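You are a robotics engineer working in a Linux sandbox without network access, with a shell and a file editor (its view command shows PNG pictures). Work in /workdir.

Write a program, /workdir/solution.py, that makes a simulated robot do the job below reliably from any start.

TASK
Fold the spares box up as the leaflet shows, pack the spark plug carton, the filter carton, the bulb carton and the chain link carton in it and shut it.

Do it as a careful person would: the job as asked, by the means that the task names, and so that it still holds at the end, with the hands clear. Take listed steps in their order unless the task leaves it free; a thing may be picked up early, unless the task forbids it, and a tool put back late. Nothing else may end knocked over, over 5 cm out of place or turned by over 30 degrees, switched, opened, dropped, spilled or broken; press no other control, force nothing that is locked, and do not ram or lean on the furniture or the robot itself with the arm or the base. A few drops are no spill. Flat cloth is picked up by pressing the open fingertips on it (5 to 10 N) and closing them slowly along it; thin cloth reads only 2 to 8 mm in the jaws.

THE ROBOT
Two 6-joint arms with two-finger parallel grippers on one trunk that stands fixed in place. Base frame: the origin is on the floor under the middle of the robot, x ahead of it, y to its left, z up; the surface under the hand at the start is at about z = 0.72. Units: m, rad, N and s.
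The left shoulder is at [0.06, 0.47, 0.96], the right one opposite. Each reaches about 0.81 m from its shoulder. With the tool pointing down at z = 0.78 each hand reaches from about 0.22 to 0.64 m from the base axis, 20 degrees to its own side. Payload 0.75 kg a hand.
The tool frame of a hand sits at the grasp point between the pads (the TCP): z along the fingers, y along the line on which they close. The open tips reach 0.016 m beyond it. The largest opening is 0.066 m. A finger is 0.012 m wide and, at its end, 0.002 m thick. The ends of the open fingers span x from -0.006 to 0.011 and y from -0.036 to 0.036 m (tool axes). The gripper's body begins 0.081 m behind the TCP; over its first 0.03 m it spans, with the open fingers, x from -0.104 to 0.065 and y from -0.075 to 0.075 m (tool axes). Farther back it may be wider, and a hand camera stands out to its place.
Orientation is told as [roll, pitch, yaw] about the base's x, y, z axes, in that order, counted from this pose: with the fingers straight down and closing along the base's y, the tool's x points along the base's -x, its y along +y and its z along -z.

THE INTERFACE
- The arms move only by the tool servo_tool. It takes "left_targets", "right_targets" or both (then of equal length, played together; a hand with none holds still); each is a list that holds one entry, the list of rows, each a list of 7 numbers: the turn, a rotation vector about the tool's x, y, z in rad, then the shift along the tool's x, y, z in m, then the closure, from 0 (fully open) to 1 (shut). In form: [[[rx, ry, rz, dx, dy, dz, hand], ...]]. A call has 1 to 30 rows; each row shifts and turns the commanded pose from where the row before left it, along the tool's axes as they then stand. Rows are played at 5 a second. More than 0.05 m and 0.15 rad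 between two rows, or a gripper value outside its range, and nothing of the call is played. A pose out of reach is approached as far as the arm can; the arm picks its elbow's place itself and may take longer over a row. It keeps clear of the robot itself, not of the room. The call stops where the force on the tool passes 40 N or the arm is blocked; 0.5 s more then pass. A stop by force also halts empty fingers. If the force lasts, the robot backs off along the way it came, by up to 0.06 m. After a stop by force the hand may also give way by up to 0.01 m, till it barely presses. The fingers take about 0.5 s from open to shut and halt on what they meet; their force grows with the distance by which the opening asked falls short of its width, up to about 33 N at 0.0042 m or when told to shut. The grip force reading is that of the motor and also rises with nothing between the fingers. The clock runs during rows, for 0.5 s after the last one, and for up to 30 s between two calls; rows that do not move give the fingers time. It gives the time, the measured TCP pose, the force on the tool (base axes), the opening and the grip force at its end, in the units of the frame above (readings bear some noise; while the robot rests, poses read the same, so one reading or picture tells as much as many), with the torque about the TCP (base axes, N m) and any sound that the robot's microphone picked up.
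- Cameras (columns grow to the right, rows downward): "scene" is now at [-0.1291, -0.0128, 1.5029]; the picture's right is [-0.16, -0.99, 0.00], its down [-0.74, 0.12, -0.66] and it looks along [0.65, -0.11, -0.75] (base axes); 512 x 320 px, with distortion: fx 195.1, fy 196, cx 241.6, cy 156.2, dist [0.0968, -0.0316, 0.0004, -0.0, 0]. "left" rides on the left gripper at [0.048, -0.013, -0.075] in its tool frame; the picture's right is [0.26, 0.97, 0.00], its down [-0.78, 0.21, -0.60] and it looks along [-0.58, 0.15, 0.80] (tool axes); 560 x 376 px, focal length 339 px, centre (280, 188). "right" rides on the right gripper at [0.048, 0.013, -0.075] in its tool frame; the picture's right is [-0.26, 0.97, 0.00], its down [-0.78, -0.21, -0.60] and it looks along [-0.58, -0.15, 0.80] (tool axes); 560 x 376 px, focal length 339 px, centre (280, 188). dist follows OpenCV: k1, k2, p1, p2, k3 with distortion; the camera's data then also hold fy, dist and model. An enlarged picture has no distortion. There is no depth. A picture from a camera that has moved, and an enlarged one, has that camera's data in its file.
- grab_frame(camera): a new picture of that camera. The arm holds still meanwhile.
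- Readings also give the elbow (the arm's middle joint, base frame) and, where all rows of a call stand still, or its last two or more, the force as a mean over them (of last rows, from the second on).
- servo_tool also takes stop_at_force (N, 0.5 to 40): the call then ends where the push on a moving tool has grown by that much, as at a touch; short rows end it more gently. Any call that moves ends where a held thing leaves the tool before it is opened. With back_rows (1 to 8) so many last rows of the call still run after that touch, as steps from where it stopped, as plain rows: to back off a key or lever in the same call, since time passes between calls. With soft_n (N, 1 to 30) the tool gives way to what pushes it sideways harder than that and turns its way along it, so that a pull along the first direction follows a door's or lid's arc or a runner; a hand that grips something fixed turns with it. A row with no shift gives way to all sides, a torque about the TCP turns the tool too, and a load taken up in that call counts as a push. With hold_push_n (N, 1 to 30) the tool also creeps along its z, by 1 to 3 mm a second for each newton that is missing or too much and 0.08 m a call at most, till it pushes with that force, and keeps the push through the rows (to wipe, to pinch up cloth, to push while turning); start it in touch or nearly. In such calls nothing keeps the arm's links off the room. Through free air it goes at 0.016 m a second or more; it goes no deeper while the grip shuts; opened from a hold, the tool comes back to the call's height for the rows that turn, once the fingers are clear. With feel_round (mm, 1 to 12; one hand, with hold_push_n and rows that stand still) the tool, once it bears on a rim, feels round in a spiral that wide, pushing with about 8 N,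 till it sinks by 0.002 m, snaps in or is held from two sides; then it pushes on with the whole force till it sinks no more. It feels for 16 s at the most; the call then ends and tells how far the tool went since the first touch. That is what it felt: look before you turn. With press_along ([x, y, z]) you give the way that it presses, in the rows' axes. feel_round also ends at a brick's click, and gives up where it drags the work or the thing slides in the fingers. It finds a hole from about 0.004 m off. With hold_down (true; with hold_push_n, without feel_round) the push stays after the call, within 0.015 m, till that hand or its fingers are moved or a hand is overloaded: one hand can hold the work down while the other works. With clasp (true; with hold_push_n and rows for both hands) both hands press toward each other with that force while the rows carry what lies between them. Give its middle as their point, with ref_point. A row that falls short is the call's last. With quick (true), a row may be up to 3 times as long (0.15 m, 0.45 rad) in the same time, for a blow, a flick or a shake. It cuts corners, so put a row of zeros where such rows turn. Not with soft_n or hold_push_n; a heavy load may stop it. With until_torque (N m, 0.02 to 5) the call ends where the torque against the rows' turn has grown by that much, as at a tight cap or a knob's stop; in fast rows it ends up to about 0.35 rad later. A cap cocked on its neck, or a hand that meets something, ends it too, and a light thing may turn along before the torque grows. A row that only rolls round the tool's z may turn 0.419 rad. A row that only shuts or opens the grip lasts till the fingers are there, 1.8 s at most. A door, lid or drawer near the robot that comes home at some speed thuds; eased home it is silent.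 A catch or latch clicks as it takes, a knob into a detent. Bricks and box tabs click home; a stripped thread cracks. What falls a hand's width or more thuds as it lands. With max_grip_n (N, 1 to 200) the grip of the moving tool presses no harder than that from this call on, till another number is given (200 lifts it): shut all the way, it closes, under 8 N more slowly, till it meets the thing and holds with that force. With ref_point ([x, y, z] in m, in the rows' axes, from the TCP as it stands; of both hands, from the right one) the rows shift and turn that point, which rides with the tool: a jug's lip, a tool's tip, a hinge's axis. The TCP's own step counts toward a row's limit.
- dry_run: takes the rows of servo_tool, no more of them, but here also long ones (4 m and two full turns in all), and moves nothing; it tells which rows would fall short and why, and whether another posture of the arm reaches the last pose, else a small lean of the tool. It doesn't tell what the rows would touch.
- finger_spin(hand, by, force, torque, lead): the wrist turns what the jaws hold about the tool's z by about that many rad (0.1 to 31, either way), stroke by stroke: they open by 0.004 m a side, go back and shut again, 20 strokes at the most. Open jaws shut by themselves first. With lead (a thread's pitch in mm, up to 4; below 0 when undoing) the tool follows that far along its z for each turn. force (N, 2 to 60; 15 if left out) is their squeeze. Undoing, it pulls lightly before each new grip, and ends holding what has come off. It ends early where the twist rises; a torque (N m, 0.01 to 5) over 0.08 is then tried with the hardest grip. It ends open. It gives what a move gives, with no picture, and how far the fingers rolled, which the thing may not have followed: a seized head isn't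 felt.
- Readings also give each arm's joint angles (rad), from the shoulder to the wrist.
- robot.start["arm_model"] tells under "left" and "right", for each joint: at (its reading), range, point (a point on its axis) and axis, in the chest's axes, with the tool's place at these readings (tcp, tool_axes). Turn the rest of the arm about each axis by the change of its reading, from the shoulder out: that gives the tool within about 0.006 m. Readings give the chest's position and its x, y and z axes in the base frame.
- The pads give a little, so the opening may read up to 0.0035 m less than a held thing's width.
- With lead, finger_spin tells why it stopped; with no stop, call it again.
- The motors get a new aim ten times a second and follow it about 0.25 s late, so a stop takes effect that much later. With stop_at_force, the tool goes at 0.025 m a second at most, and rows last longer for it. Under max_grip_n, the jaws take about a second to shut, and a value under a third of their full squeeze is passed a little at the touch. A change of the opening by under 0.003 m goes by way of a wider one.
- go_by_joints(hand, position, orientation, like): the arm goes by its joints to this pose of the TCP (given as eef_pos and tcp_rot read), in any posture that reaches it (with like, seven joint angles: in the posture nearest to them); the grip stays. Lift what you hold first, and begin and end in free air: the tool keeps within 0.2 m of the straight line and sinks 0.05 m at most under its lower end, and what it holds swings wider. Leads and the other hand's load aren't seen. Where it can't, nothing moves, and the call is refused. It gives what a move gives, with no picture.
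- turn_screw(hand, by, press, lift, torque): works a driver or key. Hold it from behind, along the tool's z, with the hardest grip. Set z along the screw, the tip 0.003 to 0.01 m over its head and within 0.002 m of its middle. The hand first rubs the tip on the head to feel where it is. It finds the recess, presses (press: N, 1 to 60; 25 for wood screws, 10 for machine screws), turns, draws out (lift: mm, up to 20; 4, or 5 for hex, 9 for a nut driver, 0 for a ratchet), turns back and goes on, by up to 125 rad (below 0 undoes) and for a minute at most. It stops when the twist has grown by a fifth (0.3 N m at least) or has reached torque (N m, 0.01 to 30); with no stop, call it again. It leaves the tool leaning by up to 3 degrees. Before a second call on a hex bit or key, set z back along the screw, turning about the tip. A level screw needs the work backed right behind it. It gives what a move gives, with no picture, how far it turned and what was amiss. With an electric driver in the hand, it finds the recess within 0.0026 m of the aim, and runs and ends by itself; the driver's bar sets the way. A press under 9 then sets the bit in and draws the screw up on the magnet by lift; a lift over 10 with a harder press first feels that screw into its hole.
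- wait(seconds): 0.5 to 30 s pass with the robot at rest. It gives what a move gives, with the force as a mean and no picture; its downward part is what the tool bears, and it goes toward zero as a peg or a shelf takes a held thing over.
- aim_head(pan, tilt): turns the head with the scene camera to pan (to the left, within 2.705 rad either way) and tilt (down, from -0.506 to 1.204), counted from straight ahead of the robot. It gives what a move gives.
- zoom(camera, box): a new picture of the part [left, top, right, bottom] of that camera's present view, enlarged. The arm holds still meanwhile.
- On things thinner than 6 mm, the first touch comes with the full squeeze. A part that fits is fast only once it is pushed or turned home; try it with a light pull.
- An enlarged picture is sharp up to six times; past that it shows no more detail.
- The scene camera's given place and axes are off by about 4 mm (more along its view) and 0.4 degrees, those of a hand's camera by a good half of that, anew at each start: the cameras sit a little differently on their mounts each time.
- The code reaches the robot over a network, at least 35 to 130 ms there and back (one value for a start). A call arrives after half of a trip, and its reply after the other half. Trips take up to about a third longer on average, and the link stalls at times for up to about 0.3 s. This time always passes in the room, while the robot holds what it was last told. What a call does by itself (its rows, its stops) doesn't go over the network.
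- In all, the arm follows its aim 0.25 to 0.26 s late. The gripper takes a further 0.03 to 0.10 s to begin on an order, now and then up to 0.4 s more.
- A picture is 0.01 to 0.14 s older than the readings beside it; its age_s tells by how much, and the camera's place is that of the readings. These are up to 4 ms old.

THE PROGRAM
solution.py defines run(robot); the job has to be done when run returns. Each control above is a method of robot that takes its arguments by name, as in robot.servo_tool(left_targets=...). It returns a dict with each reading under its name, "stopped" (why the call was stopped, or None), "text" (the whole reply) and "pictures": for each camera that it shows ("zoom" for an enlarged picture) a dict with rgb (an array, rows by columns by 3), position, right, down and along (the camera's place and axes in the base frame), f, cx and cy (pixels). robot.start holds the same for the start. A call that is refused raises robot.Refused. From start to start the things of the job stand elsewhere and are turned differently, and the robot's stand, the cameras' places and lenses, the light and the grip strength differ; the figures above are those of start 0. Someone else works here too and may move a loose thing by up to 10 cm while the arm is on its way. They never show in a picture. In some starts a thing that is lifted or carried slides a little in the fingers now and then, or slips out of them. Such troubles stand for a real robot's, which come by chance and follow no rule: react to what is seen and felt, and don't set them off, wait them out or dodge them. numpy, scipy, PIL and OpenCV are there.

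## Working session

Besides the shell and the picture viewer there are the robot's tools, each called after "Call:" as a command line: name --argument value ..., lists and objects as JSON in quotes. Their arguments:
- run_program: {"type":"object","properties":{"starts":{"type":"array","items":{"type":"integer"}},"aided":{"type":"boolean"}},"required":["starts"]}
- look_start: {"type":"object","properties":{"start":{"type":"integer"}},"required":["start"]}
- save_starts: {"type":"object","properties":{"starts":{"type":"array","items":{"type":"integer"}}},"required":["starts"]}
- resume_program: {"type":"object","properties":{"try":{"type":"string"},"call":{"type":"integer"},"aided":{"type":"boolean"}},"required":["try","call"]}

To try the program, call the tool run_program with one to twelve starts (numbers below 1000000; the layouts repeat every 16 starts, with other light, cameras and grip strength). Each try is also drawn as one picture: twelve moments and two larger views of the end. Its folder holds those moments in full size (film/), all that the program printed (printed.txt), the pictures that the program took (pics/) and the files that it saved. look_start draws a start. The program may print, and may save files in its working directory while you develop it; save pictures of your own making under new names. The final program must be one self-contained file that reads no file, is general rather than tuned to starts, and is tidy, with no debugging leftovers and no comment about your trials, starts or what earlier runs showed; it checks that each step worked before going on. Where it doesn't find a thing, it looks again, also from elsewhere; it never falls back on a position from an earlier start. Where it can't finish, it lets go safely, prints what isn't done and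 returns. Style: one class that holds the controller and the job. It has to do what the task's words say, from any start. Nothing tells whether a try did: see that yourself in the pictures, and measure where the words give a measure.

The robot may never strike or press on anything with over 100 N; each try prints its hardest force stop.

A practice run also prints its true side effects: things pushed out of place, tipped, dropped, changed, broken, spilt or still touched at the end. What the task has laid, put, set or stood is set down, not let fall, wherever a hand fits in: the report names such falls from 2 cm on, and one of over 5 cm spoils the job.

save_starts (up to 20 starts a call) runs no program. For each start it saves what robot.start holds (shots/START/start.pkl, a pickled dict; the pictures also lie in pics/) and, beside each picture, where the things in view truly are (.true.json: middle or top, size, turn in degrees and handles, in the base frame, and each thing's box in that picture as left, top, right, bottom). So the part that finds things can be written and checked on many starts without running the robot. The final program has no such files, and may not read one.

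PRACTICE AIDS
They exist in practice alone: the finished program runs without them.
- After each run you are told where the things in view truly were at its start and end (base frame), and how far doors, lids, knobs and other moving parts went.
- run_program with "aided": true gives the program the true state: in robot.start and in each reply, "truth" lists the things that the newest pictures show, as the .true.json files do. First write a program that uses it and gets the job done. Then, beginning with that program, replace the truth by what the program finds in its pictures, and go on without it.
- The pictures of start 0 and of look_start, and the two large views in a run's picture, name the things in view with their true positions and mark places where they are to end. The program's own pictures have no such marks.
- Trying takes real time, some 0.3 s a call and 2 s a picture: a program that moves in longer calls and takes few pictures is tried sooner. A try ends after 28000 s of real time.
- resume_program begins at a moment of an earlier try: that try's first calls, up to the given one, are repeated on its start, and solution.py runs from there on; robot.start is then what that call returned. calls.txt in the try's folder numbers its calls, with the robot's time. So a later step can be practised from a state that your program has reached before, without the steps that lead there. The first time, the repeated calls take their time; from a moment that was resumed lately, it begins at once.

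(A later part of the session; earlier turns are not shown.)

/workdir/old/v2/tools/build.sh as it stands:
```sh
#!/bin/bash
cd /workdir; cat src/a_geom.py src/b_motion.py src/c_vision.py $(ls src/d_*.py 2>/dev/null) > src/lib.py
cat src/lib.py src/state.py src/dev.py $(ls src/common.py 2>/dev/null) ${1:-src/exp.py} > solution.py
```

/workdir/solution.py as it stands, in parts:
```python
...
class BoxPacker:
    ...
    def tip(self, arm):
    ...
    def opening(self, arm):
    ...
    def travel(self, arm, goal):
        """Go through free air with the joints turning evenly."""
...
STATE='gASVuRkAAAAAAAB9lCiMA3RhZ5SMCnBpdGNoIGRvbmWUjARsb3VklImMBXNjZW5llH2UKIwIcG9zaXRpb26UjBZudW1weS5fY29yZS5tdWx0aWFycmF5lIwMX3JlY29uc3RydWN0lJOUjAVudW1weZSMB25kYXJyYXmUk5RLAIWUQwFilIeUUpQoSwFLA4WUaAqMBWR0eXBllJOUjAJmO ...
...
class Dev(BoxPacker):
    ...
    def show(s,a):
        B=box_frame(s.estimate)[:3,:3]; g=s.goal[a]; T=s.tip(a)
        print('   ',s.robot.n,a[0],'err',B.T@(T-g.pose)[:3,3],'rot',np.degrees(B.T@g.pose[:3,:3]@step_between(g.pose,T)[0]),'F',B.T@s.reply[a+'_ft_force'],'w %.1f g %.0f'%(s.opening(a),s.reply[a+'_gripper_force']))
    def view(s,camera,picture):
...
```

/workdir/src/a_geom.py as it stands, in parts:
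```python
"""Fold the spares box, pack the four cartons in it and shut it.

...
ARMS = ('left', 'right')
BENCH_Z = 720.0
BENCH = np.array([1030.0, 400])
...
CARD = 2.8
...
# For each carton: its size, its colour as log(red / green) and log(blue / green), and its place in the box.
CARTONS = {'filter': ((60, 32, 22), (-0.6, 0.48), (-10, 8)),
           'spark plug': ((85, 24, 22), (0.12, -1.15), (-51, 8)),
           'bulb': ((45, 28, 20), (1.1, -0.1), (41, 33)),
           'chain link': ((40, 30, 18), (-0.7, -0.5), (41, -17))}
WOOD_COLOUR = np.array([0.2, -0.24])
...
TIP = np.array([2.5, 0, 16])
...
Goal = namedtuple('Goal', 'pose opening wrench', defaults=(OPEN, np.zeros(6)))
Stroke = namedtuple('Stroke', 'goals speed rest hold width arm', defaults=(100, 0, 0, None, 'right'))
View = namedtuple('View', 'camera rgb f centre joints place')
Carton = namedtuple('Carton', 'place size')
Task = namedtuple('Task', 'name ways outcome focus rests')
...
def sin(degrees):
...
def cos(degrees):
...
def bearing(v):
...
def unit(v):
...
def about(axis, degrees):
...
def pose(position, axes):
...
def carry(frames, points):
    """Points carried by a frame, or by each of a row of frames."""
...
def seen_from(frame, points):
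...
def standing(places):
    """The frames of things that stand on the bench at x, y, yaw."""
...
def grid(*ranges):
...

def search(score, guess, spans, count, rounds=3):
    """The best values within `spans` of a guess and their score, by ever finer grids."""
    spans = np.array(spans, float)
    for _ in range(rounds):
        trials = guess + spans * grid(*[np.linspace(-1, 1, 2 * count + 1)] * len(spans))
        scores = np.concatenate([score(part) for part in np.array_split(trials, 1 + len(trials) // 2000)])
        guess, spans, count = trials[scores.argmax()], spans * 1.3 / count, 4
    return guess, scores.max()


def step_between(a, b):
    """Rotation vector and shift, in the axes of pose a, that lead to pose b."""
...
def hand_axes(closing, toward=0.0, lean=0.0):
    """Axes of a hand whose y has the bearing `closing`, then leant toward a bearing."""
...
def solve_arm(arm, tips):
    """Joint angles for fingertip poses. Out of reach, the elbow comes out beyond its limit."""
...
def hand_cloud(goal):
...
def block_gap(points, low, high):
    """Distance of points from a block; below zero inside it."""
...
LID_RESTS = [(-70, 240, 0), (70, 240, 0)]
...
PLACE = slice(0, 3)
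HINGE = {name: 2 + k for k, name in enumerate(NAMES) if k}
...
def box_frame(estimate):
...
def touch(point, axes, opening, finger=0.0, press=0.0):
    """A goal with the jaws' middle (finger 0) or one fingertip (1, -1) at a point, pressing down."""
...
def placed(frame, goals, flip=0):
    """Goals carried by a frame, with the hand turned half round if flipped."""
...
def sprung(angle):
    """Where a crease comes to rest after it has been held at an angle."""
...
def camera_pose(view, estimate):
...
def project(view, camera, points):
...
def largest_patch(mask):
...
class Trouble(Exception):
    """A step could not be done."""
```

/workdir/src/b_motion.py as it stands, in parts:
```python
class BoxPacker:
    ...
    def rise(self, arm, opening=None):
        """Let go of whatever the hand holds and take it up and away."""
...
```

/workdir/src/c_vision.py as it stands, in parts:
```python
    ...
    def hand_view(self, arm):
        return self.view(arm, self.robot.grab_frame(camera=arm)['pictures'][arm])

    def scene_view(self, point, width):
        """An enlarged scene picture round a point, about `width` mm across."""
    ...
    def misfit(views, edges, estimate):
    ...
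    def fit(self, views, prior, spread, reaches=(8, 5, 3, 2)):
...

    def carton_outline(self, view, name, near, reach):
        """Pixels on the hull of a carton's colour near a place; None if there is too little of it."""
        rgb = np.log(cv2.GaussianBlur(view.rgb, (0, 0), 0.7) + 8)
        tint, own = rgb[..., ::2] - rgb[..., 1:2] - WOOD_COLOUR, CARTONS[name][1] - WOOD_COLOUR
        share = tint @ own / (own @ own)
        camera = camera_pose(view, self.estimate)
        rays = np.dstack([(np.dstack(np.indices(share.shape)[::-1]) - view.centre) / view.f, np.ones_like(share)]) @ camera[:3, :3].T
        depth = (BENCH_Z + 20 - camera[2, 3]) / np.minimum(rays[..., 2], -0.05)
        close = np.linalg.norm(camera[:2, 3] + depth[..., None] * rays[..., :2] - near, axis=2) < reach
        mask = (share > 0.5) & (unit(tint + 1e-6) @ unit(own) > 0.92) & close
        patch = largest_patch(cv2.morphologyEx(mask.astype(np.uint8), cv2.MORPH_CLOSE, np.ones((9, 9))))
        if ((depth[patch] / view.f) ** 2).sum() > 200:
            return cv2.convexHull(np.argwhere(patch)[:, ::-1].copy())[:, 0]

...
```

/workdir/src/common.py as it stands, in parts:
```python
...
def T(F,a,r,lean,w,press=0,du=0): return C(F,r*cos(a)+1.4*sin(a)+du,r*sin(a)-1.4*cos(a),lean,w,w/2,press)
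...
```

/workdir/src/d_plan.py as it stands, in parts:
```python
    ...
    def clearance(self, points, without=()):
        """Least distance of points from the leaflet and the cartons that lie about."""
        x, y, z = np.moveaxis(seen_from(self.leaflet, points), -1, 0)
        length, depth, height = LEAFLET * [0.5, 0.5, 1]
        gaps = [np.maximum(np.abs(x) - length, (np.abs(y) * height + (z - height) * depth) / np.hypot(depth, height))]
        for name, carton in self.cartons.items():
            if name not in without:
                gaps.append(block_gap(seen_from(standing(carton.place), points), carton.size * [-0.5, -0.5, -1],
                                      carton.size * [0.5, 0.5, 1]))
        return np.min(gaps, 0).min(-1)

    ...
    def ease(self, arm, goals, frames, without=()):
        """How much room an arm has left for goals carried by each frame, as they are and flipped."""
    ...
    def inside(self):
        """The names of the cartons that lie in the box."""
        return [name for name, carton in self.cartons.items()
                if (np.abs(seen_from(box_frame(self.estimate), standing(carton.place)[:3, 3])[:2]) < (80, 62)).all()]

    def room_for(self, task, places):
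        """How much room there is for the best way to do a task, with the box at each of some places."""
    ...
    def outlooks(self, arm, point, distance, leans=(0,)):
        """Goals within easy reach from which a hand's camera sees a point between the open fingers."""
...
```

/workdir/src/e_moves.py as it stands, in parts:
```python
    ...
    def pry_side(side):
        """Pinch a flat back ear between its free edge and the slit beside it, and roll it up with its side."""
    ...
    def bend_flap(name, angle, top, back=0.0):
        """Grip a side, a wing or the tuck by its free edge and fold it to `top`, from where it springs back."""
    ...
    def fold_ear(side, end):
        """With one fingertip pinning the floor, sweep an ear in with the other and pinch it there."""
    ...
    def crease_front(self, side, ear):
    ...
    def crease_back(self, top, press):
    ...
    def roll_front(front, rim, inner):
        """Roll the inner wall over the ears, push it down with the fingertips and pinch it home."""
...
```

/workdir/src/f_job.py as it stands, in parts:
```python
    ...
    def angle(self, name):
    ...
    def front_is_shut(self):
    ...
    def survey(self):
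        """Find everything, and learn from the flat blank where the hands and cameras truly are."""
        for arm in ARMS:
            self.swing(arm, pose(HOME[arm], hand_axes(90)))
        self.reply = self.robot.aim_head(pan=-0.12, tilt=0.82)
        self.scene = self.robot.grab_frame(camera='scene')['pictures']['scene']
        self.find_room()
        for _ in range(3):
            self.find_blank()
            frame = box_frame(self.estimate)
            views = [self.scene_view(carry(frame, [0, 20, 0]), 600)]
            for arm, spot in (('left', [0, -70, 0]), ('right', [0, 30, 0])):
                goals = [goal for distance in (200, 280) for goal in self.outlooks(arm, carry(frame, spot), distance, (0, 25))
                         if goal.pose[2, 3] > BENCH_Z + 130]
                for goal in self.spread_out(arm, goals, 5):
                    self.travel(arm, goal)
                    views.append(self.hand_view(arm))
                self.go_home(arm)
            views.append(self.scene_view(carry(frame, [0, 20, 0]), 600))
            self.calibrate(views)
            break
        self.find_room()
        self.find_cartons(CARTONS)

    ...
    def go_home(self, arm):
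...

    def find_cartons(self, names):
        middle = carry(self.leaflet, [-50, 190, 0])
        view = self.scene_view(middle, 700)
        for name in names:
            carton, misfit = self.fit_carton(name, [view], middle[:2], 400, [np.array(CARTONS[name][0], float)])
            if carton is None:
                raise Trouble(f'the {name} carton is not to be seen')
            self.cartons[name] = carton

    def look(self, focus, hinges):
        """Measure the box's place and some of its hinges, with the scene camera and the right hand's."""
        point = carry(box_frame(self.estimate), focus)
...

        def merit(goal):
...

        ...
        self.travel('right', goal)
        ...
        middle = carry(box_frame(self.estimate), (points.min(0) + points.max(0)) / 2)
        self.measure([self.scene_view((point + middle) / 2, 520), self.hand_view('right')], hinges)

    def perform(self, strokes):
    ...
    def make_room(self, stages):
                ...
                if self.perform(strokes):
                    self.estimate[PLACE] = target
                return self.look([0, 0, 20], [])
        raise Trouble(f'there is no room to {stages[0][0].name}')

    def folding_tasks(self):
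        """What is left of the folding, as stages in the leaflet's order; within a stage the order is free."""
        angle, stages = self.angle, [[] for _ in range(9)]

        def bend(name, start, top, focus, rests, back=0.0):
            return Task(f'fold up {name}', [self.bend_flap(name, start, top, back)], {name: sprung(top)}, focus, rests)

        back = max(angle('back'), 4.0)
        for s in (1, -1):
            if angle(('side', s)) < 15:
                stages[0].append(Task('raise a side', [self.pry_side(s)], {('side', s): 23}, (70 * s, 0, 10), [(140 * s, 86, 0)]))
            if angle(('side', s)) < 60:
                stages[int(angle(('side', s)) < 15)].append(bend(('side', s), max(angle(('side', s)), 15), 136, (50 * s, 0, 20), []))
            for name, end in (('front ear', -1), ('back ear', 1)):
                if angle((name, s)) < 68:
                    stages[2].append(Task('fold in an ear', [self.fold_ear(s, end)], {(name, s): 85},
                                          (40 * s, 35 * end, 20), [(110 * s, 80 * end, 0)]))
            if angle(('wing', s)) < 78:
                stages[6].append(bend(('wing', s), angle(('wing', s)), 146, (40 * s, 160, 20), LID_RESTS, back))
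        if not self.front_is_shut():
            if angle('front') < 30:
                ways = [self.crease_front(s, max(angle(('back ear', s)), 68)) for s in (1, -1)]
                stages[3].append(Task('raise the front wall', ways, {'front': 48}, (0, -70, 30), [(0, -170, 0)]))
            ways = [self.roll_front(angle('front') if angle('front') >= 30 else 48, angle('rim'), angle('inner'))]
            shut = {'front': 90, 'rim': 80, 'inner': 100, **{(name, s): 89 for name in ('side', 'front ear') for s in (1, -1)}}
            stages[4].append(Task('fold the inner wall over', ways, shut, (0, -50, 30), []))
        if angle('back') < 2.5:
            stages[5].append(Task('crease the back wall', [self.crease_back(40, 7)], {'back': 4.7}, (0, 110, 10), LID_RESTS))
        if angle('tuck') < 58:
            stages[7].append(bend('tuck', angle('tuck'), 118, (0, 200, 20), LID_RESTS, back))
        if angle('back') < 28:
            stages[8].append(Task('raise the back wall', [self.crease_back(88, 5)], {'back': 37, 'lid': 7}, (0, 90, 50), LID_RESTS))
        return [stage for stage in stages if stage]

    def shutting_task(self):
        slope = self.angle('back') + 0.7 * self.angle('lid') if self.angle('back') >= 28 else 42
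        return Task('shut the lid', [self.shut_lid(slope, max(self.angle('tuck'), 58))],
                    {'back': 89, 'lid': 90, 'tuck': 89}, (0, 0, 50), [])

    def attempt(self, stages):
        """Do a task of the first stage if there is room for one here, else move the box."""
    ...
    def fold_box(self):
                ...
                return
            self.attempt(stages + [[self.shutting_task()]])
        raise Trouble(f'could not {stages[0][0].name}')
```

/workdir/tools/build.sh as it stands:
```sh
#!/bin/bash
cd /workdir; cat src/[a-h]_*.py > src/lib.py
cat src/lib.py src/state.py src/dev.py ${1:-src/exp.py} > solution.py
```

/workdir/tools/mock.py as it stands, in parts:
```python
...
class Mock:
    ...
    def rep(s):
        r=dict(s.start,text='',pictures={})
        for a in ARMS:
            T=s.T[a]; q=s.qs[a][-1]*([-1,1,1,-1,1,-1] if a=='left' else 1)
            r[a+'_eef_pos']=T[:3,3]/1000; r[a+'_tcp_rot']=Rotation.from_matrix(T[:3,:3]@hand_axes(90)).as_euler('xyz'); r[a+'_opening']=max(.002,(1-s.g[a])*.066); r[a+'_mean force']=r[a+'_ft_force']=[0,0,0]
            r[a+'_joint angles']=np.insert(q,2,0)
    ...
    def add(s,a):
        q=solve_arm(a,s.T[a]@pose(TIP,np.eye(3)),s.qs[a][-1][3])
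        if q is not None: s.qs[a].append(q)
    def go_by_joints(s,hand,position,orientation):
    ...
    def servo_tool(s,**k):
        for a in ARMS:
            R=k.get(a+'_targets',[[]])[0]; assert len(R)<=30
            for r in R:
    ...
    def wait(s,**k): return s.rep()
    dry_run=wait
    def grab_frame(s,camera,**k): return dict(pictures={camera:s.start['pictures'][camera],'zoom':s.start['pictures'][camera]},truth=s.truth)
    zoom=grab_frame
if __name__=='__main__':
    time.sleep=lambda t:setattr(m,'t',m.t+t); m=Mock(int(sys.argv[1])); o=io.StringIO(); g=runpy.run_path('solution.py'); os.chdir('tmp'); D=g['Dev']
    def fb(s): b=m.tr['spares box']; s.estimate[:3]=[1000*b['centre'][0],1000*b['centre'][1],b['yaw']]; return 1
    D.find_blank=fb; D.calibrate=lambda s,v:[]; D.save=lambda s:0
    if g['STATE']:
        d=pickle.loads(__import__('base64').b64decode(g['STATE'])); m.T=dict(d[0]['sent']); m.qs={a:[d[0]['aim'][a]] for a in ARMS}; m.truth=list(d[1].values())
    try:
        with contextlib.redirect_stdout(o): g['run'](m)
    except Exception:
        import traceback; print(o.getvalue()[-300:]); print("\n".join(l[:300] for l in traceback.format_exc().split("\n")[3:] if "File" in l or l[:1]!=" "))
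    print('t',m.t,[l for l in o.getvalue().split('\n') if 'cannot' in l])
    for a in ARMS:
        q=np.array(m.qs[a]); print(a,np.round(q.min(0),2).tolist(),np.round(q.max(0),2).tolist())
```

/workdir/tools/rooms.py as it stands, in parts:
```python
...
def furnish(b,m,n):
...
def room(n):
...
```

```bash
cd /workdir && python - <<'E'
s=open('src/a_geom.py').read()
s=s.replace("'Carton', 'place size'","'Carton', 'frame size'").replace("(-10, 8)","(-8, 8)").replace("(-51, 8)","(-49, 8)").replace("(41, 33)","(42, 33)").replace("(41, -17)","(42, -17)")
s=s.replace('''def search(''','''def corners(size):
    return size * grid([-0.5, 0.5], [-0.5, 0.5], [0, 1])


def shifted(x, y, z):
    return pose([x, y, z], np.eye(3))


def search(''')
open('src/a_geom.py','w').write(s)
s=open('src/d_plan.py').read()
s=s.replace("seen_from(standing(carton.place), points)","seen_from(carton.frame, points)").replace("standing(carton.place)[:3, 3]","carton.frame[:3, 3]")
open('src/d_plan.py','w').write(s)
s=open('src/c_vision.py').read()
s=s[:s.index('    def carton_outline')]+'''    def carton_outline(self, view, name, area, size):
        """Pixels on the hull of a carton's colour within an area; None if there is too little of it."""
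        rgb = np.log(cv2.GaussianBlur(view.rgb, (0, 0), 0.7) + 8)
        tint, own = rgb[..., ::2] - rgb[..., 1:2] - WOOD_COLOUR, CARTONS[name][1] - WOOD_COLOUR
        share = tint @ own / (own @ own)
        camera = camera_pose(view, self.estimate)
        rays = np.dstack([(np.dstack(np.indices(share.shape)[::-1]) - view.centre) / view.f, np.ones_like(share)])
        depth = (BENCH_Z + 22 - camera[2, 3]) / np.minimum(rays @ camera[2, :3], -0.05)
        there = (np.abs(seen_from(area, carry(camera, depth[..., None] * rays))[..., :2]) < np.array(size) / 2).all(2)
        mask = (share > 0.5) & (unit(tint + 1e-6) @ unit(own) > 0.92) & there
        patch = largest_patch(cv2.morphologyEx(mask.astype(np.uint8), cv2.MORPH_CLOSE, np.ones((9, 9))))
        if ((depth[patch] / view.f) ** 2).sum() > 200:
            return cv2.convexHull(np.argwhere(patch)[:, ::-1].copy())[:, 0]

    def fit_carton(self, name, views, area, size, bases=(0,)):
        """The carton, on one of its sides and at one of some heights, that best explains its outlines in views."""
        ways = np.stack([cos(np.arange(0, 360, 10)), sin(np.arange(0, 360, 10))])
        seen = [(view, camera_pose(view, self.estimate), outline) for view in views
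                for outline in [self.carton_outline(view, name, area, size)] if outline is not None]
        if not seen:
            return None

        def match(stance, base, places):
            points, total = carry(standing(places), corners(stance) + [0, 0, base]), 0
            for view, camera, outline in seen:
                over = (outline @ ways).max(0) + 0.3 - (project(view, camera, points) @ ways).max(1)
                over *= seen_from(camera, points[0, 0])[2] / view.f
                total -= np.where(over > 0, over, np.log1p(np.abs(over))).mean(1) / len(seen)
            return total

        view, camera, outline = seen[0]
        ray = camera[:3, :3] @ [*((outline.min(0) + outline.max(0)) / 2 - view.centre) / view.f, 1]
        fits = []
        for order, doubt in (((0, 1, 2), 0), ((0, 2, 1), 0.35), ((1, 2, 0), 0.5)):
            for base in bases:
                stance = np.array(CARTONS[name][0], float)[list(order)]
                guess = np.r_[(camera[:3, 3] + ray * (BENCH_Z + base + stance[2] / 2 - camera[2, 3]) / ray[2])[:2], 0]
                place, score = search(partial(match, stance, base), guess, [18, 18, 90], 6, 4)
                fits.append((score - doubt - base / 50, Carton(standing(place) @ shifted(0, 0, base), stance)))
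        return max(fits, key=lambda fit: fit[0])[1]

'''
open('src/c_vision.py','w').write(s)
s=open('src/f_job.py').read()
i=s.index('    def find_cartons'); j=s.index('    def look(')
s=s[:i]+'''    def find_cartons(self, box_views=()):
        """Find each carton, in the box or else on the bench."""
        views = [self.scene_view(carry(self.bench, [170, 60, 0]), 900)]
        for name in CARTONS:
            carton = (self.fit_carton(name, box_views, box_frame(self.estimate), (170, 135), (CARD, CARD + 21))
                      or self.fit_carton(name, views, self.bench, BENCH + 60))
            if not carton:
                raise Trouble(f'the {name} carton is not to be seen')
            self.cartons[name] = carton

'''+s[j:]
s=s.replace("self.find_cartons(CARTONS)","self.find_cartons()")
s=s.replace('''        self.measure([self.scene_view((point + middle) / 2, 520), self.hand_view('right')], hinges)
''','''        views = [self.scene_view((point + middle) / 2, 520), self.hand_view('right')]
        self.measure(views, hinges)
        return views
''')
open('src/f_job.py','w').write(s)
E
cat > src/g_pack.py <<'E'
    def is_packed(self, name):
        """Whether a carton lies flat in the box, clear of the wings, the tuck and the places still to be filled."""
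        carton, frame = self.cartons[name], box_frame(self.estimate)
        outline = seen_from(frame, carry(carton.frame, carton.size * grid(*[np.linspace(-0.5, 0.5, 7)] * 2, [1])))
        if block_gap(outline, [-77, -46, 0], [77, 68, 37]).max() > 0:
            return False
        return all(block_gap(outline[:, :2] - slot, -half, half).min() > 2 for other, (size, _, slot) in CARTONS.items()
                   for half in [np.array(size[1::-1]) / 2] if other not in self.inside())

    def finger_room(self, name, goals):
        """How much room the left hand has for goals at a carton, as they are and flipped."""
        rooms = self.ease('left', goals, np.eye(4)[None], CARTONS)[0]
        for flip in np.flatnonzero(rooms > 0):
            cloud = hand_cloud(placed(np.eye(4), goals, flip)[-1])
            x, y, z = seen_from(box_frame(self.estimate), cloud).T
            outside = np.maximum(np.abs(x) - 86.6, np.abs(y) - 67.5)
            walls = np.maximum(outside * np.sign(outside[0]) - 2, z - 51)
            rooms[flip] = min(rooms[flip], 9 + 3 * min(walls.min(), self.clearance(cloud, [name]), z.min() + 1))
        return rooms

    def carrying(self, name):
        """The best goals for taking a carton and for putting it in its place, and its width in the jaws."""
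        carton, best = self.cartons[name], (-np.inf, None)
        slot = box_frame(self.estimate) @ shifted(*CARTONS[name][2], CARD + 0.5)

        def down_to(tip, opening):
            return [Goal(shifted(0, 0, 85) @ tip, opening), Goal(tip, opening)]

        for crosswise, pitch, share in grid([0, 1], [-35, -25, -15, 0, 15, 25, 35], [-1, 0, 1]):
            length, width = carton.size[[int(crosswise), 1 - int(crosswise)]]
            if width > 46:
                continue
            point = [share * min(length / 2 - 10, 22), 0, max(carton.size[2] - 11, 8)]
            frame = carton.frame @ pose([0, 0, 0], about([0, 0, 1], 90 * crosswise))
            takes = [(down_to(frame @ pose(point, about([1, 0, 0], roll) @ hand_axes(90, 0, pitch)), width + slack),
                      0.5 * abs(roll) + 0.2 * (20 - slack)) for roll in (0, -11, 11, -22, 22) for slack in (20, 10)]
            puts = [(down_to(slot @ pose([aside, 0, 0], about([0, 0, 1], yaw)) @ pose(point, hand_axes(90, 0, pitch)), width + 6),
                     abs(aside)) for yaw in (90, -90) for aside in (0, -3, 3)]
            for flip, ends in enumerate(zip(*[self.easiest(name, options) for options in (takes, puts)])):
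                merit = sum(end[0] for end in ends) - 0.1 * abs(pitch) - 3 * abs(share) - 2 * crosswise
                if merit > best[0]:
                    best = merit, [placed(np.eye(4), end[1], flip) for end in ends] + [width]
        return best[1]

    def easiest(self, name, options):
        """Of options, each of goals and a cost: the best one's merit and goals, as they are and flipped."""
        rooms = np.array([self.finger_room(name, goals) for goals, _ in options])
        merits = np.where(rooms > 0, np.minimum(rooms, 20) - [[cost] for _, cost in options], -np.inf)
        return [(merit.max(), options[merit.argmax()][0]) for merit in merits.T]

    def fetch(self, name):
        """Take a carton, after a close look at it, and set it in the box."""
        for _ in range(3):
            way = self.carrying(name)
            if not way:
                return
            before, q = self.cartons[name].frame, solve_arm('left', way[0][0].pose)
            self.travel('left', min(self.outlooks('left', carry(before, [0, 0, 15]), 125, (0, 15, 28)),
                                    key=lambda goal: np.linalg.norm(solve_arm('left', goal.pose) - q)))
            carton = self.fit_carton(name, [self.hand_view('left')], before, (300, 300), [before[2, 3] - BENCH_Z])
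            if not carton:
                return
            self.cartons[name] = carton
            if np.linalg.norm((carton.frame - before)[:3, 3]) < 12:
                break
        way = self.carrying(name)
        if not way:
            return
        take, put, width = way

        def held():
            return width - 6 < self.opening('left') < width + 6

        self.travel('left', take[0])
        for step in (lambda: self.go('left', take[1], speed=90) and self.go('left', take[1]._replace(opening=0), rest=4),
                     lambda: self.go('left', take[0]._replace(opening=0), speed=90),
                     lambda: self.travel('left', put[0]._replace(opening=0)),
                     lambda: self.go('left', put[1]._replace(opening=0), speed=70, rest=1)):
            if not (step() and held()):
                return self.rise('left', width + 8)
        self.go('left', put[1], put[1], put[1], put[0], speed=90)

    def pack(self):
        for _ in range(16):
            self.go_home('left')
            self.find_cartons(self.look((0, 0, 20), []))
            left_out = [name for name in CARTONS if not self.is_packed(name)]
            if not left_out:
                return
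            if self.room_for(self.shutting_task(), self.estimate[None, PLACE])[0] <= 0:
                self.make_room([[self.shutting_task()]])
                continue
            left_out.sort(key=lambda name: name not in self.inside())
            name = next((name for name in left_out if self.carrying(name)), None)
            if not name:
                break
            self.fetch(name)
        raise Trouble(f'the {" and the ".join(left_out)} carton could not be packed')

    def shut(self):
        for _ in range(4):
            self.attempt([[self.shutting_task()]])
            if self.angle('lid') > 84:
                return
        raise Trouble('the lid does not stay shut')
E
cat > src/dev.py <<'E'


import pickle,traceback
np.set_printoptions(precision=1, suppress=True, linewidth=200)
SN={1:'right ',-1:'left '}
TN={n:'spares box '+({'front':'front wall','rim':'wall top','inner':'inner wall','back':'back wall','lid':'lid','tuck':'lid flap'}[n] if isinstance(n,str) else SN[n[1]]+n[0].replace('wing','lid wing')) for n in HINGE}
def short(n): return n[:3] if isinstance(n,str) else ''.join(w[0] for w in n[0].split())+'+-'[n[1]<0]
class Spy:
    def __init__(s, robot): s.r=robot; s.start=robot.start; s.Refused=robot.Refused; s.truth={}; s.new={}; s.when={}; s.n=0; s.note(robot.start)
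    def note(s,r):
        if r.get('pictures'): s.new={t['name']:t for t in r.get('truth',[])}; s.truth.update(s.new); s.when.update(dict.fromkeys(s.new,s.n))
    def __getattr__(s,k):
        def f(**a):
            r=getattr(s.r,k)(**a); s.n+=1; s.note(r); return r
        return f
class Dev(BoxPacker):
    TRUE=True; PEEK=(); loud=False
    def __init__(s, robot):
        s.calls=[]; s.views=[]; s.looks=[]; s.marks={}; s.tag=''; s.mock=hasattr(robot,'qs'); s.lines=[]; s.ws=[]
        super().__init__(Spy(robot))
    def say(s,*a,show=False):
        l='%d t%.0f '%(s.robot.n,s.reply['t'])+' '.join(map(str,a)); s.lines.append(l)
        if show or s.mock: print(l)
    def servo(s,**a):
        super().servo(**a); r=s.reply
        s.calls.append(dict(tag=s.tag,n=s.robot.n,arms=[k for k in ARMS if k+'_targets' in a],r={k:v for k,v in r.items() if k not in('pictures','truth')},sent=dict(s.sent),aim=dict(s.aim),trend=dict(s.trend),goal={k:tuple(g) for k,g in s.goal.items()}))
        snd=[l for l in r['text'].split('\n') if 'heard' in l]
        if snd: s.say('   SOUND',snd)
        if r['stopped']: s.say('   STOP',r['stopped'])
    def go(s,arm,*g,**k):
        ok=super().go(arm,*g,**k)
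        if k.get('rest',0)>=3: s.ws.append(round(s.opening(arm),1))
        if s.loud: s.show(arm)
        if s.tag in s.PEEK and k.get('speed')!=240 and not s.mock:
            s.scene_view(carry(box_frame(s.estimate),[0,0,50]),380); s.say('   peek',s.angles(s.true(s.robot.n)),'w %.1f'%s.opening(arm))
        return ok
    def show(s,a):
        B=box_frame(s.estimate)[:3,:3]; g=s.goal[a]; T=s.tip(a)
        s.say('   ',a[0],'err',B.T@(T-g.pose)[:3,3],'rot',np.degrees(B.T@g.pose[:3,:3]@step_between(g.pose,T)[0]),'F',B.T@s.reply[a+'_ft_force'],'w %.1f g %.0f'%(s.opening(a),s.reply[a+'_gripper_force']))
    def view(s,camera,picture):
        v=super().view(camera,picture)
        s.views.append(dict(tag=s.tag,n=s.robot.n,view=tuple(v._replace(rgb=v.rgb.astype('uint8'))),truth=s.robot.new,est=s.estimate.copy(),w={a:s.opening(a) for a in ARMS})); return v
    def true(s,since):
        e=np.full(17,np.nan); T={k:t for k,t in s.robot.truth.items() if s.robot.when[k]>=since}; b=T.get('spares box')
        if b: e[:3]=np.r_[1000*np.array(b['centre'][:2]),b['yaw']]+getattr(s,'t0',0); e[2]=(e[2]-s.estimate[2]+180)%360-180+s.estimate[2]
        for n,i in HINGE.items(): e[i]=T.get(TN[n],{'now':np.nan})['now']
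        return e
    def angles(s,e): return ' '.join('%s%.0f'%(short(n),e[i]) for n,i in HINGE.items() if abs(e[i])>.5)
    def calibrate(s,V):
        if s.mock: return
        E=super().calibrate(V); s.t0=0; s.t0=np.nan_to_num(s.estimate[:3]-s.true(0)[:3])
        s.say('cal',s.estimate[:3],s.t0,[round(float(np.median(abs(s.misfit([v],[k],s.estimate)))),2) for v,k in zip(V,E)],show=True)
    def measure(s,views,hinges):
        if s.mock: s.say(s.tag,s.estimate[:3]); return
        prior=s.estimate.copy(); t=s.true(s.robot.n-len(views)+1)
        if hasattr(BoxPacker,'measure'): super().measure(views,hinges)
        s.looks.append(dict(tag=s.tag,n=s.robot.n,views=list(range(len(s.views)-len(views),len(s.views))),prior=prior,true=t,hinges=list(hinges),got=s.estimate.copy()))
        d=s.estimate[:17]-t
        if s.TRUE: s.estimate[:17]=np.where(np.isnan(t),s.estimate[:17],t)
        s.say(s.tag,s.ws,s.estimate[:3],'moved',(s.estimate-prior)[:3],s.angles(np.where(abs(s.estimate-getattr(s,'last',0))>2.5,s.estimate,0)),*(() if s.TRUE else ('| ERR',d[:3],s.angles(np.where(abs(d)>4,d,0))))); s.ws=[]; s.last=s.estimate.copy(); s.mark()
    def attempt(s,stages):
        s.tag=stages[0][0].name; return super().attempt(stages)
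    def make_room(s,stages):
        s.tag='move'; return super().make_room(stages)
    def perform(s,strokes):
        ok=super().perform(strokes)
        if not ok: s.say('FAILED',s.tag,s.ws,show=True)
        return ok
    def fetch(s,name):
        s.tag=name; s.mark(); return super().fetch(name)
    def fit_carton(s,name,*a):
        c=super().fit_carton(name,*a); t=s.robot.truth.get(name+' carton')
        if c and t and s.robot.when[name+' carton']>=s.robot.n-2:
            e=carry(c.frame,[0,0,c.size[2]/2])-1000*np.array(t['centre'])-np.r_[s.t0[:2],0]; y=(bearing(c.frame[:,0])-t['yaw']+90)%180-90
            if abs(e).max()>2.5 or abs(y)>4 or name==s.tag: s.say('   ',name,'err',e,'%.0f'%y,c.size,'in box',seen_from(box_frame(s.estimate),c.frame[:3,3]))
        return c
    def mark(s):
        d={k:v for k,v in vars(s).items() if k not in('robot','reply','calls','views','marks','looks','lines','mock')}; d['goal']={k:tuple(g) for k,g in s.goal.items()}; d['cartons']={k:tuple(g) for k,g in s.cartons.items()}
        d['scene']=dict(s.scene,rgb=np.zeros((320,512,0))); s.marks[s.robot.n]=pickle.dumps((d,s.robot.truth,s.robot.when,s.robot.n,{k:v for k,v in s.reply.items() if k not in('pictures','truth')}))
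    def restore(s,b):
        d,s.robot.truth,s.robot.when,s.robot.n,s.reply=pickle.loads(b); d['goal']={k:Goal(*g) for k,g in d['goal'].items()}; d['cartons']={k:Carton(*g) for k,g in d['cartons'].items()}; vars(s).update(d)
    def save(s):
        pickle.dump(dict(marks=s.marks,calls=s.calls,views=s.views,looks=s.looks,est=s.estimate),open('log.pkl','wb')); open('log.txt','w').write('\n'.join(s.lines)+'\n')
def run(robot):
    x=Dev(robot)
    if STATE: x.restore(__import__('base64').b64decode(STATE))
    try: experiment(x)
    except Exception: x.say(traceback.format_exc()[-700:],show=True)
    finally: x.save()
E
cat > src/exp.py <<'E'
def experiment(x):
    x.survey(); x.fold_box(); x.pack(); x.PEEK=['shut the lid']; x.shut()
E
python tools/resume.py none; python - <<'E'
s=open('/workdir/tools/mock.py').read()
s=s.replace("""        if q is not None: s.qs[a].append(q)""","""        s.qs[a].append(q)""").replace("solve_arm(a,s.T[a]@pose(TIP,np.eye(3)),s.qs[a][-1][3])","solve_arm(a,s.T[a]@pose(TIP,np.eye(3)))").replace("dry_run=wait","dry_run=aim_head=wait").replace("r=dict(s.start,text='',pictures={})","r=dict(s.start,text='',pictures={},t=s.t)")
s=s[:s.index("if __name__")]+'''if __name__=='__main__':
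    sys.path.insert(0,'tools'); from rooms import furnish
    g=runpy.run_path('solution.py'); D=g['Dev']; time.sleep=lambda t:setattr(m,'t',m.t+t)
    class W(float): __lt__=__gt__=lambda s,o:True
    def fb(s): furnish(s,m,N); return 1
    def fetch(s,name,f=D.fetch):
        take,put,w=s.carrying(name); c=s.cartons[name]; f(s,name); s.say('  ',name,'w',w,'lean',np.degrees(np.arcsin(-put[1].pose[:3,2]@box_frame(s.estimate)[:3,1])).round(),'roll',np.degrees(np.arcsin(take[1].pose[2,1])).round(),s.finger_room(name,take)[0].round(),s.finger_room(name,put)[0].round())
        F=put[1].pose@np.linalg.inv(take[1].pose)@c.frame; s.cartons[name]=c._replace(frame=standing([*carry(F,[0,0,10])[:2],bearing(F[:,0])]))
    D.find_blank=D.find_room=fb; D.find_cartons=D.save=lambda *a:0; D.opening=lambda s,a:W(5); D.fit_carton=lambda s,name,*a:s.cartons[name]; D.fetch=fetch; D.box_stays=lambda *a:True
    for N in map(int,sys.argv[1].split(',')):
        m=Mock(N); o=io.StringIO(); t0=time.time()
        if g['STATE']:
            d=pickle.loads(__import__('base64').b64decode(g['STATE'])); m.T=dict(d[0]['sent']); m.qs={a:[d[0]['aim'][a]] for a in ARMS}; m.truth=list(d[1].values())
        with contextlib.redirect_stdout(o): g['run'](m)
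        o=o.getvalue()
        print(o if len(sys.argv)>2 else ' '.join(re.sub(r'\\.\\d? *',' ',l[l.index('['):]) for l in o.split('\\n') if ' move [' in l)+('\\n'+o[-500:] if 'Error' in o or 'Trouble' in o or 'Not done' in o else ''))
        print('layout',N,'t %.0f cpu %.0f'%(m.t,time.time()-t0))
'''
open('/workdir/tools/mock.py','w').write(s)
E
tools/build.sh; python tools/mock.py 15 v
```

```text
4 t0  "solution.py", line 1060, in survey
    self.find_room()
    ~~~~~~~~~~~~~~^^
  File "/workdir/tools/mock.py", line 40, in fb
    def fb(s): furnish(s,m,N); return 1
               ~~~~~~~^^^^^^^
  File "/workdir/tools/rooms.py", line 8, in furnish
    b.cartons={k:Carton(np.r_[1000*np.array(m.tr[k+' carton']['centre'][:2]),m.tr[k+' carton']['yaw']],np.array(CARTONS[k],float)) for k in CARTONS}
                                                                                                       ~~~~~~~~^^^^^^^^^^^^^^^^^^
ValueError: setting an array element with a sequence. The requested array has an inhomogeneous shape after 1 dimensions. The detected shape was (3,) + inhomogeneous part.


layout 15 t 0 cpu 0
```

```bash
cd /workdir && python - <<'E'
s=open('tools/rooms.py').read()
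s=s.replace("Carton(np.r_[1000*np.array(m.tr[k+' carton']['centre'][:2]),m.tr[k+' carton']['yaw']],np.array(CARTONS[k],float))","Carton(standing(np.r_[1000*np.array(m.tr[k+' carton']['centre'][:2]),m.tr[k+' carton']['yaw']]),np.array(CARTONS[k][0],float))")
open('tools/rooms.py','w').write(s)
E
python tools/mock.py 15 v
```

```text
42 t79 raise a side [ 487. -185.  144.]
51 t97 raise a side [ 487. -185.  144.]
59 t125 fold up ('side', 1) [ 487. -185.  144.]
67 t140 move [ 470. -212.  117.]
75 t167 fold up ('side', -1) [ 470. -212.  117.]
83 t195 fold in an ear [ 470. -212.  117.]
91 t221 fold in an ear [ 470. -212.  117.]
99 t248 fold in an ear [ 470. -212.  117.]
107 t273 fold in an ear [ 470. -212.  117.]
115 t289 move [ 380. -266.    0.]
126 t327 raise the front wall [ 380. -266.    0.]
139 t368 fold the inner wall over [ 380. -266.    0.]
149 t399 crease the back wall [ 380. -266.    0.]
159 t422 move [ 542. -194.  117.]
167 t455 fold up ('wing', 1) [ 542. -194.  117.]
175 t485 fold up ('wing', -1) [ 542. -194.  117.]
183 t499 move [ 380. -104.  180.]
192 t532 fold up tuck [ 380. -104.  180.]
202 t567 raise the back wall [ 380. -104.  180.]
206 t569 raise the back wall [ 380. -104.  180.]
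213 t584    filter w 32.0 lean -25.0 roll 11.0 18.0 10.0
218 t592 filter [ 380. -104.  180.]
224 t602    spark plug w 24.0 lean -35.0 roll -11.0 21.0 7.0
228 t606 spark plug [ 380. -104.  180.]
234 t618    bulb w 28.0 lean -25.0 roll -11.0 4.0 9.0
239 t627 bulb [ 380. -104.  180.]
245 t637    chain link w 30.0 lean -25.0 roll -0.0 20.0 20.0
249 t642 chain link [ 380. -104.  180.]
266 t696 shut the lid [ 380. -104.  180.]

layout 15 t 696 cpu 55
```

```bash
cd /workdir && export OMP_NUM_THREADS=1 OPENBLAS_NUM_THREADS=1; (python tools/mock.py 0,1,2,3,4,5,6,7 > tmp/o1 2>&1 &  python tools/mock.py 8,9,10,11,12,13,14 > tmp/o2 2>&1; wait); cat tmp/o1 tmp/o2 | tr -s ' ' | grep -v '^ ' | cut -c1-300
```

```text
[ 416 -176 131 ] [ 344 -266 5 ] [ 542 -212 113 ] [ 362 -104 176 ]
layout 0 t 750 cpu 59
[ 416 -284 108 ] [ 434 -284 225 ] [ 524 -266 108 ] [ 380 -212 189 ] [ 308 -158 180 ] [ 308 -158 180 ]
layout 1 t 692 cpu 57
[ 416 -302 114 ] [ 398 -248 24 ] [ 524 -302 105 ] [ 362 -104 177 ]
layout 2 t 737 cpu 54
[ 596 -338 115 ] [ 380 -266 115 ] [ 416 -248 223 ] [ 524 -284 106 ] [ 326 -122 178 ]
layout 3 t 727 cpu 40
[ 434 -176 132 ] [ 380 -248 6 ] [ 542 -194 114 ] [ 380 -104 177 ]
layout 4 t 740 cpu 54
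[ 434 -302 113 ] [ 362 -338 5 ] [ 524 -284 104 ] [ 344 -122 176 ]
layout 5 t 757 cpu 48
[ 524 -302 127 ] [ 470 -302 127 ] [ 434 -302 226 ] [ 506 -248 100 ] [ 326 -140 217 ] [ 326 -104 181 ] [ 326 -104 181 ]
layout 6 t 748 cpu 52
[ 326 -248 166 ] [ 416 -302 112 ] [ 398 -248 22 ] [ 524 -302 103 ] [362 -86 184 ]
layout 7 t 729 cpu 53
[ 416 -302 111 ] [ 416 -248 21 ] [ 524 -302 102 ] [362 -68 183 ]
layout 8 t 745 cpu 55
[ 416 -248 121 ] [ 362 -320 -14 ] [ 524 -266 103 ] [ 344 -122 175 ]
layout 9 t 754 cpu 51
[ 416 -230 117 ] [ 344 -212 9 ] [ 524 -230 108 ] [344 -86 180 ]
layout 10 t 724 cpu 52
[ 434 -176 139 ] [ 380 -248 4 ] [ 560 -176 121 ] [ 380 -104 175 ]
layout 11 t 743 cpu 57
[ 578 -410 122 ] [ 380 -320 122 ] [ 380 -302 23 ] [ 542 -356 95 ] [ 344 -140 176 ]
ink [ 344. -140. 176.]
246 t671 Traceback (most recent call last):
<run_path>.Trouble: the spark plug carton could not be packed


layout 12 t 671 cpu 44
[ 416 -230 115 ] [ 344 -284 -20 ] [ 542 -212 115 ] [ 326 -122 178 ]
layout 13 t 724 cpu 49
[ 344 -230 157 ] [ 416 -230 121 ] [ 380 -248 4 ] [ 542 -230 112 ] [ 380 -104 175 ]
layout 14 t 763 cpu 58
```

```bash
cd /workdir && cat > tmp/a.py <<'E'
import sys; sys.path.insert(0,'tools')
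from rooms import *
b=room(12); b.estimate[:3]=[344,-140,176]; name='spark plug'; c=b.cartons[name]
slot = box_frame(b.estimate) @ shifted(*CARTONS[name][2], CARD + 0.5)
def down_to(tip, opening): return [Goal(shifted(0, 0, 85) @ tip, opening), Goal(tip, opening)]
for pitch in (-35,-25,-15,0,15,25,35):
  for sh in (-22,0,22):
    print(pitch,sh,[int(b.finger_room(name,down_to(c.frame@pose([sh,0,11],about([1,0,0],r)@hand_axes(90,0,pitch)),44)).max()) for r in (-30,-22,-11,0,11,22,30)],[int(b.finger_room(name,down_to(slot@pose([0,0,0],about([0,0,1],y))@pose([sh,0,11],hand_axes(90,0,pitch)),30)).max()) for y in (90,-90)])
E
python tmp/a.py
```

```text
-35 -22 [-29, -27, -25, -25, -25, -25, -26] [-1, -25]
-35 0 [-29, -27, -25, -25, -25, -25, -27] [-18, -25]
-35 22 [-29, -27, -25, -25, -25, -26, -27] [-25, -25]
-25 -22 [-27, -25, -25, -25, -25, -25, -25] [-25, -25]
-25 0 [-13, -25, -25, -25, -25, -25, -25] [-25, -25]
-25 22 [-4, -25, -25, -25, -25, -25, -25] [-25, -25]
-15 -22 [-1, -25, -25, -25, -25, -25, -25] [-25, -25]
-15 0 [5, -7, -25, -25, -25, -25, -25] [-25, -25]
-15 22 [5, 0, -25, -25, -25, -25, -25] [-25, -25]
0 -22 [9, 5, -25, -25, -25, -25, -25] [-25, -25]
0 0 [9, 10, -25, -25, -25, -25, -25] [-25, -25]
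0 22 [9, 14, -12, -25, -25, -25, -25] [-25, -25]
15 -22 [5, 13, -6, -25, -25, -25, -25] [-25, -25]
15 0 [5, 14, 0, -25, -25, -25, -25] [-25, -25]
15 22 [5, 14, 3, -25, -25, -25, -25] [-25, -25]
25 -22 [3, 12, -2, -25, -25, -25, -25] [-25, -25]
25 0 [3, 12, 0, -25, -25, -25, -25] [-25, -25]
25 22 [3, 12, 3, -25, -25, -25, -25] [-25, -25]
35 -22 [1, 10, -3, -25, -25, -26, -27] [-25, -25]
35 0 [1, 10, -1, -25, -25, -26, -28] [-25, -18]
35 22 [1, 10, 0, -25, -25, -26, -28] [-25, -1]
```

```bash
cd /workdir && python - <<'E'
s=open('src/f_job.py').read()
i=s.index('    def folding_tasks'); j=s.index('    def shutting_task')
s=s[:i]+'''    def folding_tasks(self):
        """What is left of the folding, as stages in the leaflet's order; within a stage the order is free."""
        angle, back = self.angle, max(self.angle('back'), 4.0)
        sides = sorted((1, -1), key=lambda s: -carry(box_frame(self.estimate), [s, 0, 0])[0])

        def bend(title, name, start, top, focus, rests, raised):
            return Task(title, [self.bend_flap(name, start, top, raised)], {name: sprung(top)}, focus, rests)

        pries = {s: Task('raise a side', [self.pry_side(s)], {('side', s): 23}, (70 * s, 0, 10), [(140 * s, 86, 0)])
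                 for s in sides if angle(('side', s)) < 15}
        bends = {s: bend('fold up a side', ('side', s), max(angle(('side', s)), 15), 136, (50 * s, 0, 20), [], 0)
                 for s in sides if angle(('side', s)) < 60}
        stages = [[tasks[s]] for s in sorted(sides, key=lambda s: s in pries) for tasks in (pries, bends) if s in tasks]
        stages.append([Task('fold in an ear', [self.fold_ear(s, end)], {(name, s): 85}, (40 * s, 35 * end, 20), [(110 * s, 80 * end, 0)])
                       for s in sides for name, end in (('front ear', -1), ('back ear', 1)) if angle((name, s)) < 68])
        if not self.front_is_shut():
            if angle('front') < 30:
                ways = [self.crease_front(s, max(angle(('back ear', s)), 68)) for s in sides]
                stages.append([Task('raise the front wall', ways, {'front': 48}, (0, -70, 30), [(0, -170, 0)])])
            ways = [self.roll_front(angle('front') if angle('front') >= 30 else 48, angle('rim'), angle('inner'))]
            shut = {'front': 90, 'rim': 80, 'inner': 100, **{(name, s): 89 for name in ('side', 'front ear') for s in sides}}
            stages.append([Task('fold the inner wall over', ways, shut, (0, -50, 30), [])])
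        if angle('back') < 2.5:
            stages.append([Task('crease the back wall', [self.crease_back(40, 7)], {'back': 4.7}, (0, 110, 10), LID_RESTS)])
        stages.append([bend('fold up a wing', ('wing', s), angle(('wing', s)), 146, (40 * s, 160, 20), LID_RESTS, back)
                       for s in sides if angle(('wing', s)) < 78])
        if angle('tuck') < 58:
            stages.append([bend('fold up the tuck', 'tuck', angle('tuck'), 118, (0, 200, 20), LID_RESTS, back)])
        if angle('back') < 28:
            stages.append([Task('raise the back wall', [self.crease_back(88, 5)], {'back': 37, 'lid': 7}, (0, 90, 50), LID_RESTS)])
        return [stage for stage in stages if stage]

    @staticmethod
    def packing_task():
        """Stands for the packing when room is sought: the left hand must reach each carton's place."""
        ways = [[Stroke([touch(np.array([*slot, 13]), hand_axes(0, -90, lean), 36) for _, _, slot in CARTONS.values()], arm='left')]
                for lean in (15, 25, 32)]
        return Task('pack the cartons', ways, {}, (0, 0, 20), [])

'''+s[j:]
s=s.replace("stages + [[self.shutting_task()]]","stages + [[self.packing_task()], [self.shutting_task()]]")
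open('src/f_job.py','w').write(s)
s=open('src/g_pack.py').read()
s=s.replace("""self.room_for(self.shutting_task(), self.estimate[None, PLACE])[0] <= 0:
                self.make_room([[self.shutting_task()]])""","""self.room_for(self.packing_task(), self.estimate[None, PLACE])[0] <= 0:
                self.make_room([[self.packing_task()], [self.shutting_task()]])""").replace("[-35, -25, -15, 0, 15, 25, 35]","[-32, -25, -15, 0, 15, 25, 32]")
open('src/g_pack.py','w').write(s)
E
tools/build.sh; cat > tools/all.sh <<'E'
cd /workdir; export OMP_NUM_THREADS=1 OPENBLAS_NUM_THREADS=1; (python tools/mock.py ${1:-0,1,2,3,4,5,6,7} > tmp/o1 2>&1 &  python tools/mock.py ${2:-8,9,10,11,12,13,14,15} > tmp/o2 2>&1; wait); cat tmp/o1 tmp/o2 | tr -s ' ' | grep -v '^ ' | sed 's/\[ */(/g; s/ *\]/)/g' | cut -c1-300 | paste - -
E
bash tools/all.sh
```

```text
(344 -248 158) (416 -248 122) (344 -266 5) (542 -212 113) (326 -86 176)	layout 0 t 761 cpu 47
(416 -284 108) (434 -284 225) (524 -266 108) (380 -212 189)	~~~~~~^^
<run_path>.Trouble: there is no room to pack the cartons	
	layout 1 t 560 cpu 35
(416 -302 114) (398 -248 24) (524 -302 105) (362 -50 186)	layout 2 t 710 cpu 54
(362 -230 115) (398 -284 106) (416 -248 223) (524 -284 106) (362 -158 187) (326 -122 187) (326 -122 187)	layout 3 t 737 cpu 62
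(434 -176 132) (380 -248 6) (542 -194 114) (362 -50 186)	layout 4 t 745 cpu 59
(434 -302 113) (362 -338 5) (524 -284 104) (416 -176 176) (344 -122 194) (344 -122 194) (362 -122 176)	layout 5 t 796 cpu 66
(524 -302 127) (470 -302 127) (434 -302 226) (506 -248 100) (326 -140 217)	~~~~~~^^
<run_path>.Trouble: there is no room to pack the cartons	
	layout 6 t 609 cpu 32
(326 -248 166) (416 -302 112) (398 -248 22) (524 -302 103) (344 -68 184)	layout 7 t 742 cpu 52
(416 -302 111) (416 -248 21) (524 -302 102) (344 -68 183)	layout 8 t 719 cpu 53
(416 -248 121) (362 -320 -14) (524 -266 103) (326 -104 184)	layout 9 t 737 cpu 51
(416 -230 117) (344 -212 9) (524 -230 108) (362 -68 180)	layout 10 t 735 cpu 54
(434 -176 139) (380 -248 4) (560 -176 121) (344 -68 184)	layout 11 t 749 cpu 66
(362 -302 122) (398 -356 104) (380 -302 23) (542 -356 95) (326 -122 185)	layout 12 t 731 cpu 58
(416 -230 115) (344 -284 -20) (542 -212 115) (362 -104 187)	layout 13 t 724 cpu 47
(344 -230 157) (416 -230 121) (380 -248 4) (542 -230 112) (344 -68 184)	layout 14 t 765 cpu 59
(380 -212 144) (434 -212 135) (380 -266 0) (542 -194 117) (362 -68 180)	layout 15 t 718 cpu 51
```

```bash
cd /workdir && python - <<'E'
s=open('src/a_geom.py').read()
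s=s.replace("(-8, 8)","(-46, 2)").replace("(-49, 8)","(49, 8)").replace("(42, 33)","(3, 33)").replace("(42, -17)","(3, -17)")
open('src/a_geom.py','w').write(s)
s=open('src/f_job.py').read()
i=s.index('    @staticmethod\n    def packing_task'); j=s.index('    def shutting_task')
s=s[:i]+'''    @staticmethod
    def packing_tasks(names):
        """These stand for the packing when room is sought: the left hand must reach each carton's place."""
        return [Task(f'pack the {name} carton',
                     [[Stroke([touch(np.array([*CARTONS[name][2], 13]), hand_axes(0, -90, lean), 36)], arm='left')]
                      for lean in (15, 25)], {}, (0, 0, 20), []) for name in names]

'''+s[j:]
s=s.replace("[[self.packing_task()], [self","[self.packing_tasks(CARTONS), [self")
open('src/f_job.py','w').write(s)
s=open('src/g_pack.py').read()
i=s.index('            if self.room_for(self.packing_task()'); j=s.index("        raise Trouble(f'the {")
s=s[:i]+'''            left_out.sort(key=lambda name: np.linalg.norm(self.cartons[name].frame[:2, 3] - self.estimate[:2]))
            name = next((name for name in left_out if self.carrying(name)), None)
            if name:
                self.fetch(name)
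            else:
                self.make_room([self.packing_tasks(left_out), [self.shutting_task()]])
'''+s[j:]
open('src/g_pack.py','w').write(s)
s=open('src/f_job.py').read()
s=s.replace('''                    self.estimate[PLACE] = target
''','''                    shift = standing(target) @ np.linalg.inv(box_frame(self.estimate))
                    for name in self.inside():
                        self.cartons[name] = self.cartons[name]._replace(frame=shift @ self.cartons[name].frame)
                    self.estimate[PLACE] = target
''')
open('src/f_job.py','w').write(s)
s=open('tools/mock.py').read().replace("' '.join(re.sub(r'\\.\\d? *',' ',l[l.index('['):]) for l in o.split('\\n') if ' move [' in l)","' '.join(dict.fromkeys(re.sub(r'\\.\\d? *',' ',l[l.index('['):]) for l in o.split('\\n') if ' move [' in l))"); open('tools/mock.py','w').write(s)
E
tools/build.sh; bash tools/all.sh 1,3,5,13,15 6,12,9,4,2
```

```text
(416 -284 108) (434 -284 225) (524 -266 108) (380 -212 189) (290 -158 180)	n.py", line 1305, in pack
<run_path>.Trouble: there is no room to pack the spark plug carton	
	layout 1 t 638 cpu 56
(362 -230 115) (398 -284 106) (416 -248 223) (524 -284 106) (308 -86 187)	layout 3 t 720 cpu 65
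(434 -302 113) (362 -338 5) (524 -284 104) (326 -104 221) (380 -104 176)	layout 5 t 757 cpu 58
(416 -230 115) (344 -284 -20) (542 -212 115) (326 -104 187)	layout 13 t 711 cpu 54
(380 -212 144) (434 -212 135) (380 -266 0) (542 -194 117) (344 -68 180)	layout 15 t 717 cpu 64
(524 -302 127) (470 -302 127) (434 -302 226) (506 -248 100) (308 -104 217) (308 -104 181)	layout 6 t 746 cpu 53
(362 -302 122) (398 -356 104) (380 -302 23) (542 -356 95) (308 -104 212) (344 -104 176)	layout 12 t 747 cpu 69
(416 -248 121) (362 -320 -14) (524 -266 103) (326 -104 184)	layout 9 t 735 cpu 56
(434 -176 132) (380 -248 6) (542 -194 114) (362 -50 186)	layout 4 t 740 cpu 62
(416 -302 114) (398 -248 24) (524 -302 105) (362 -50 186)	layout 2 t 715 cpu 57
```

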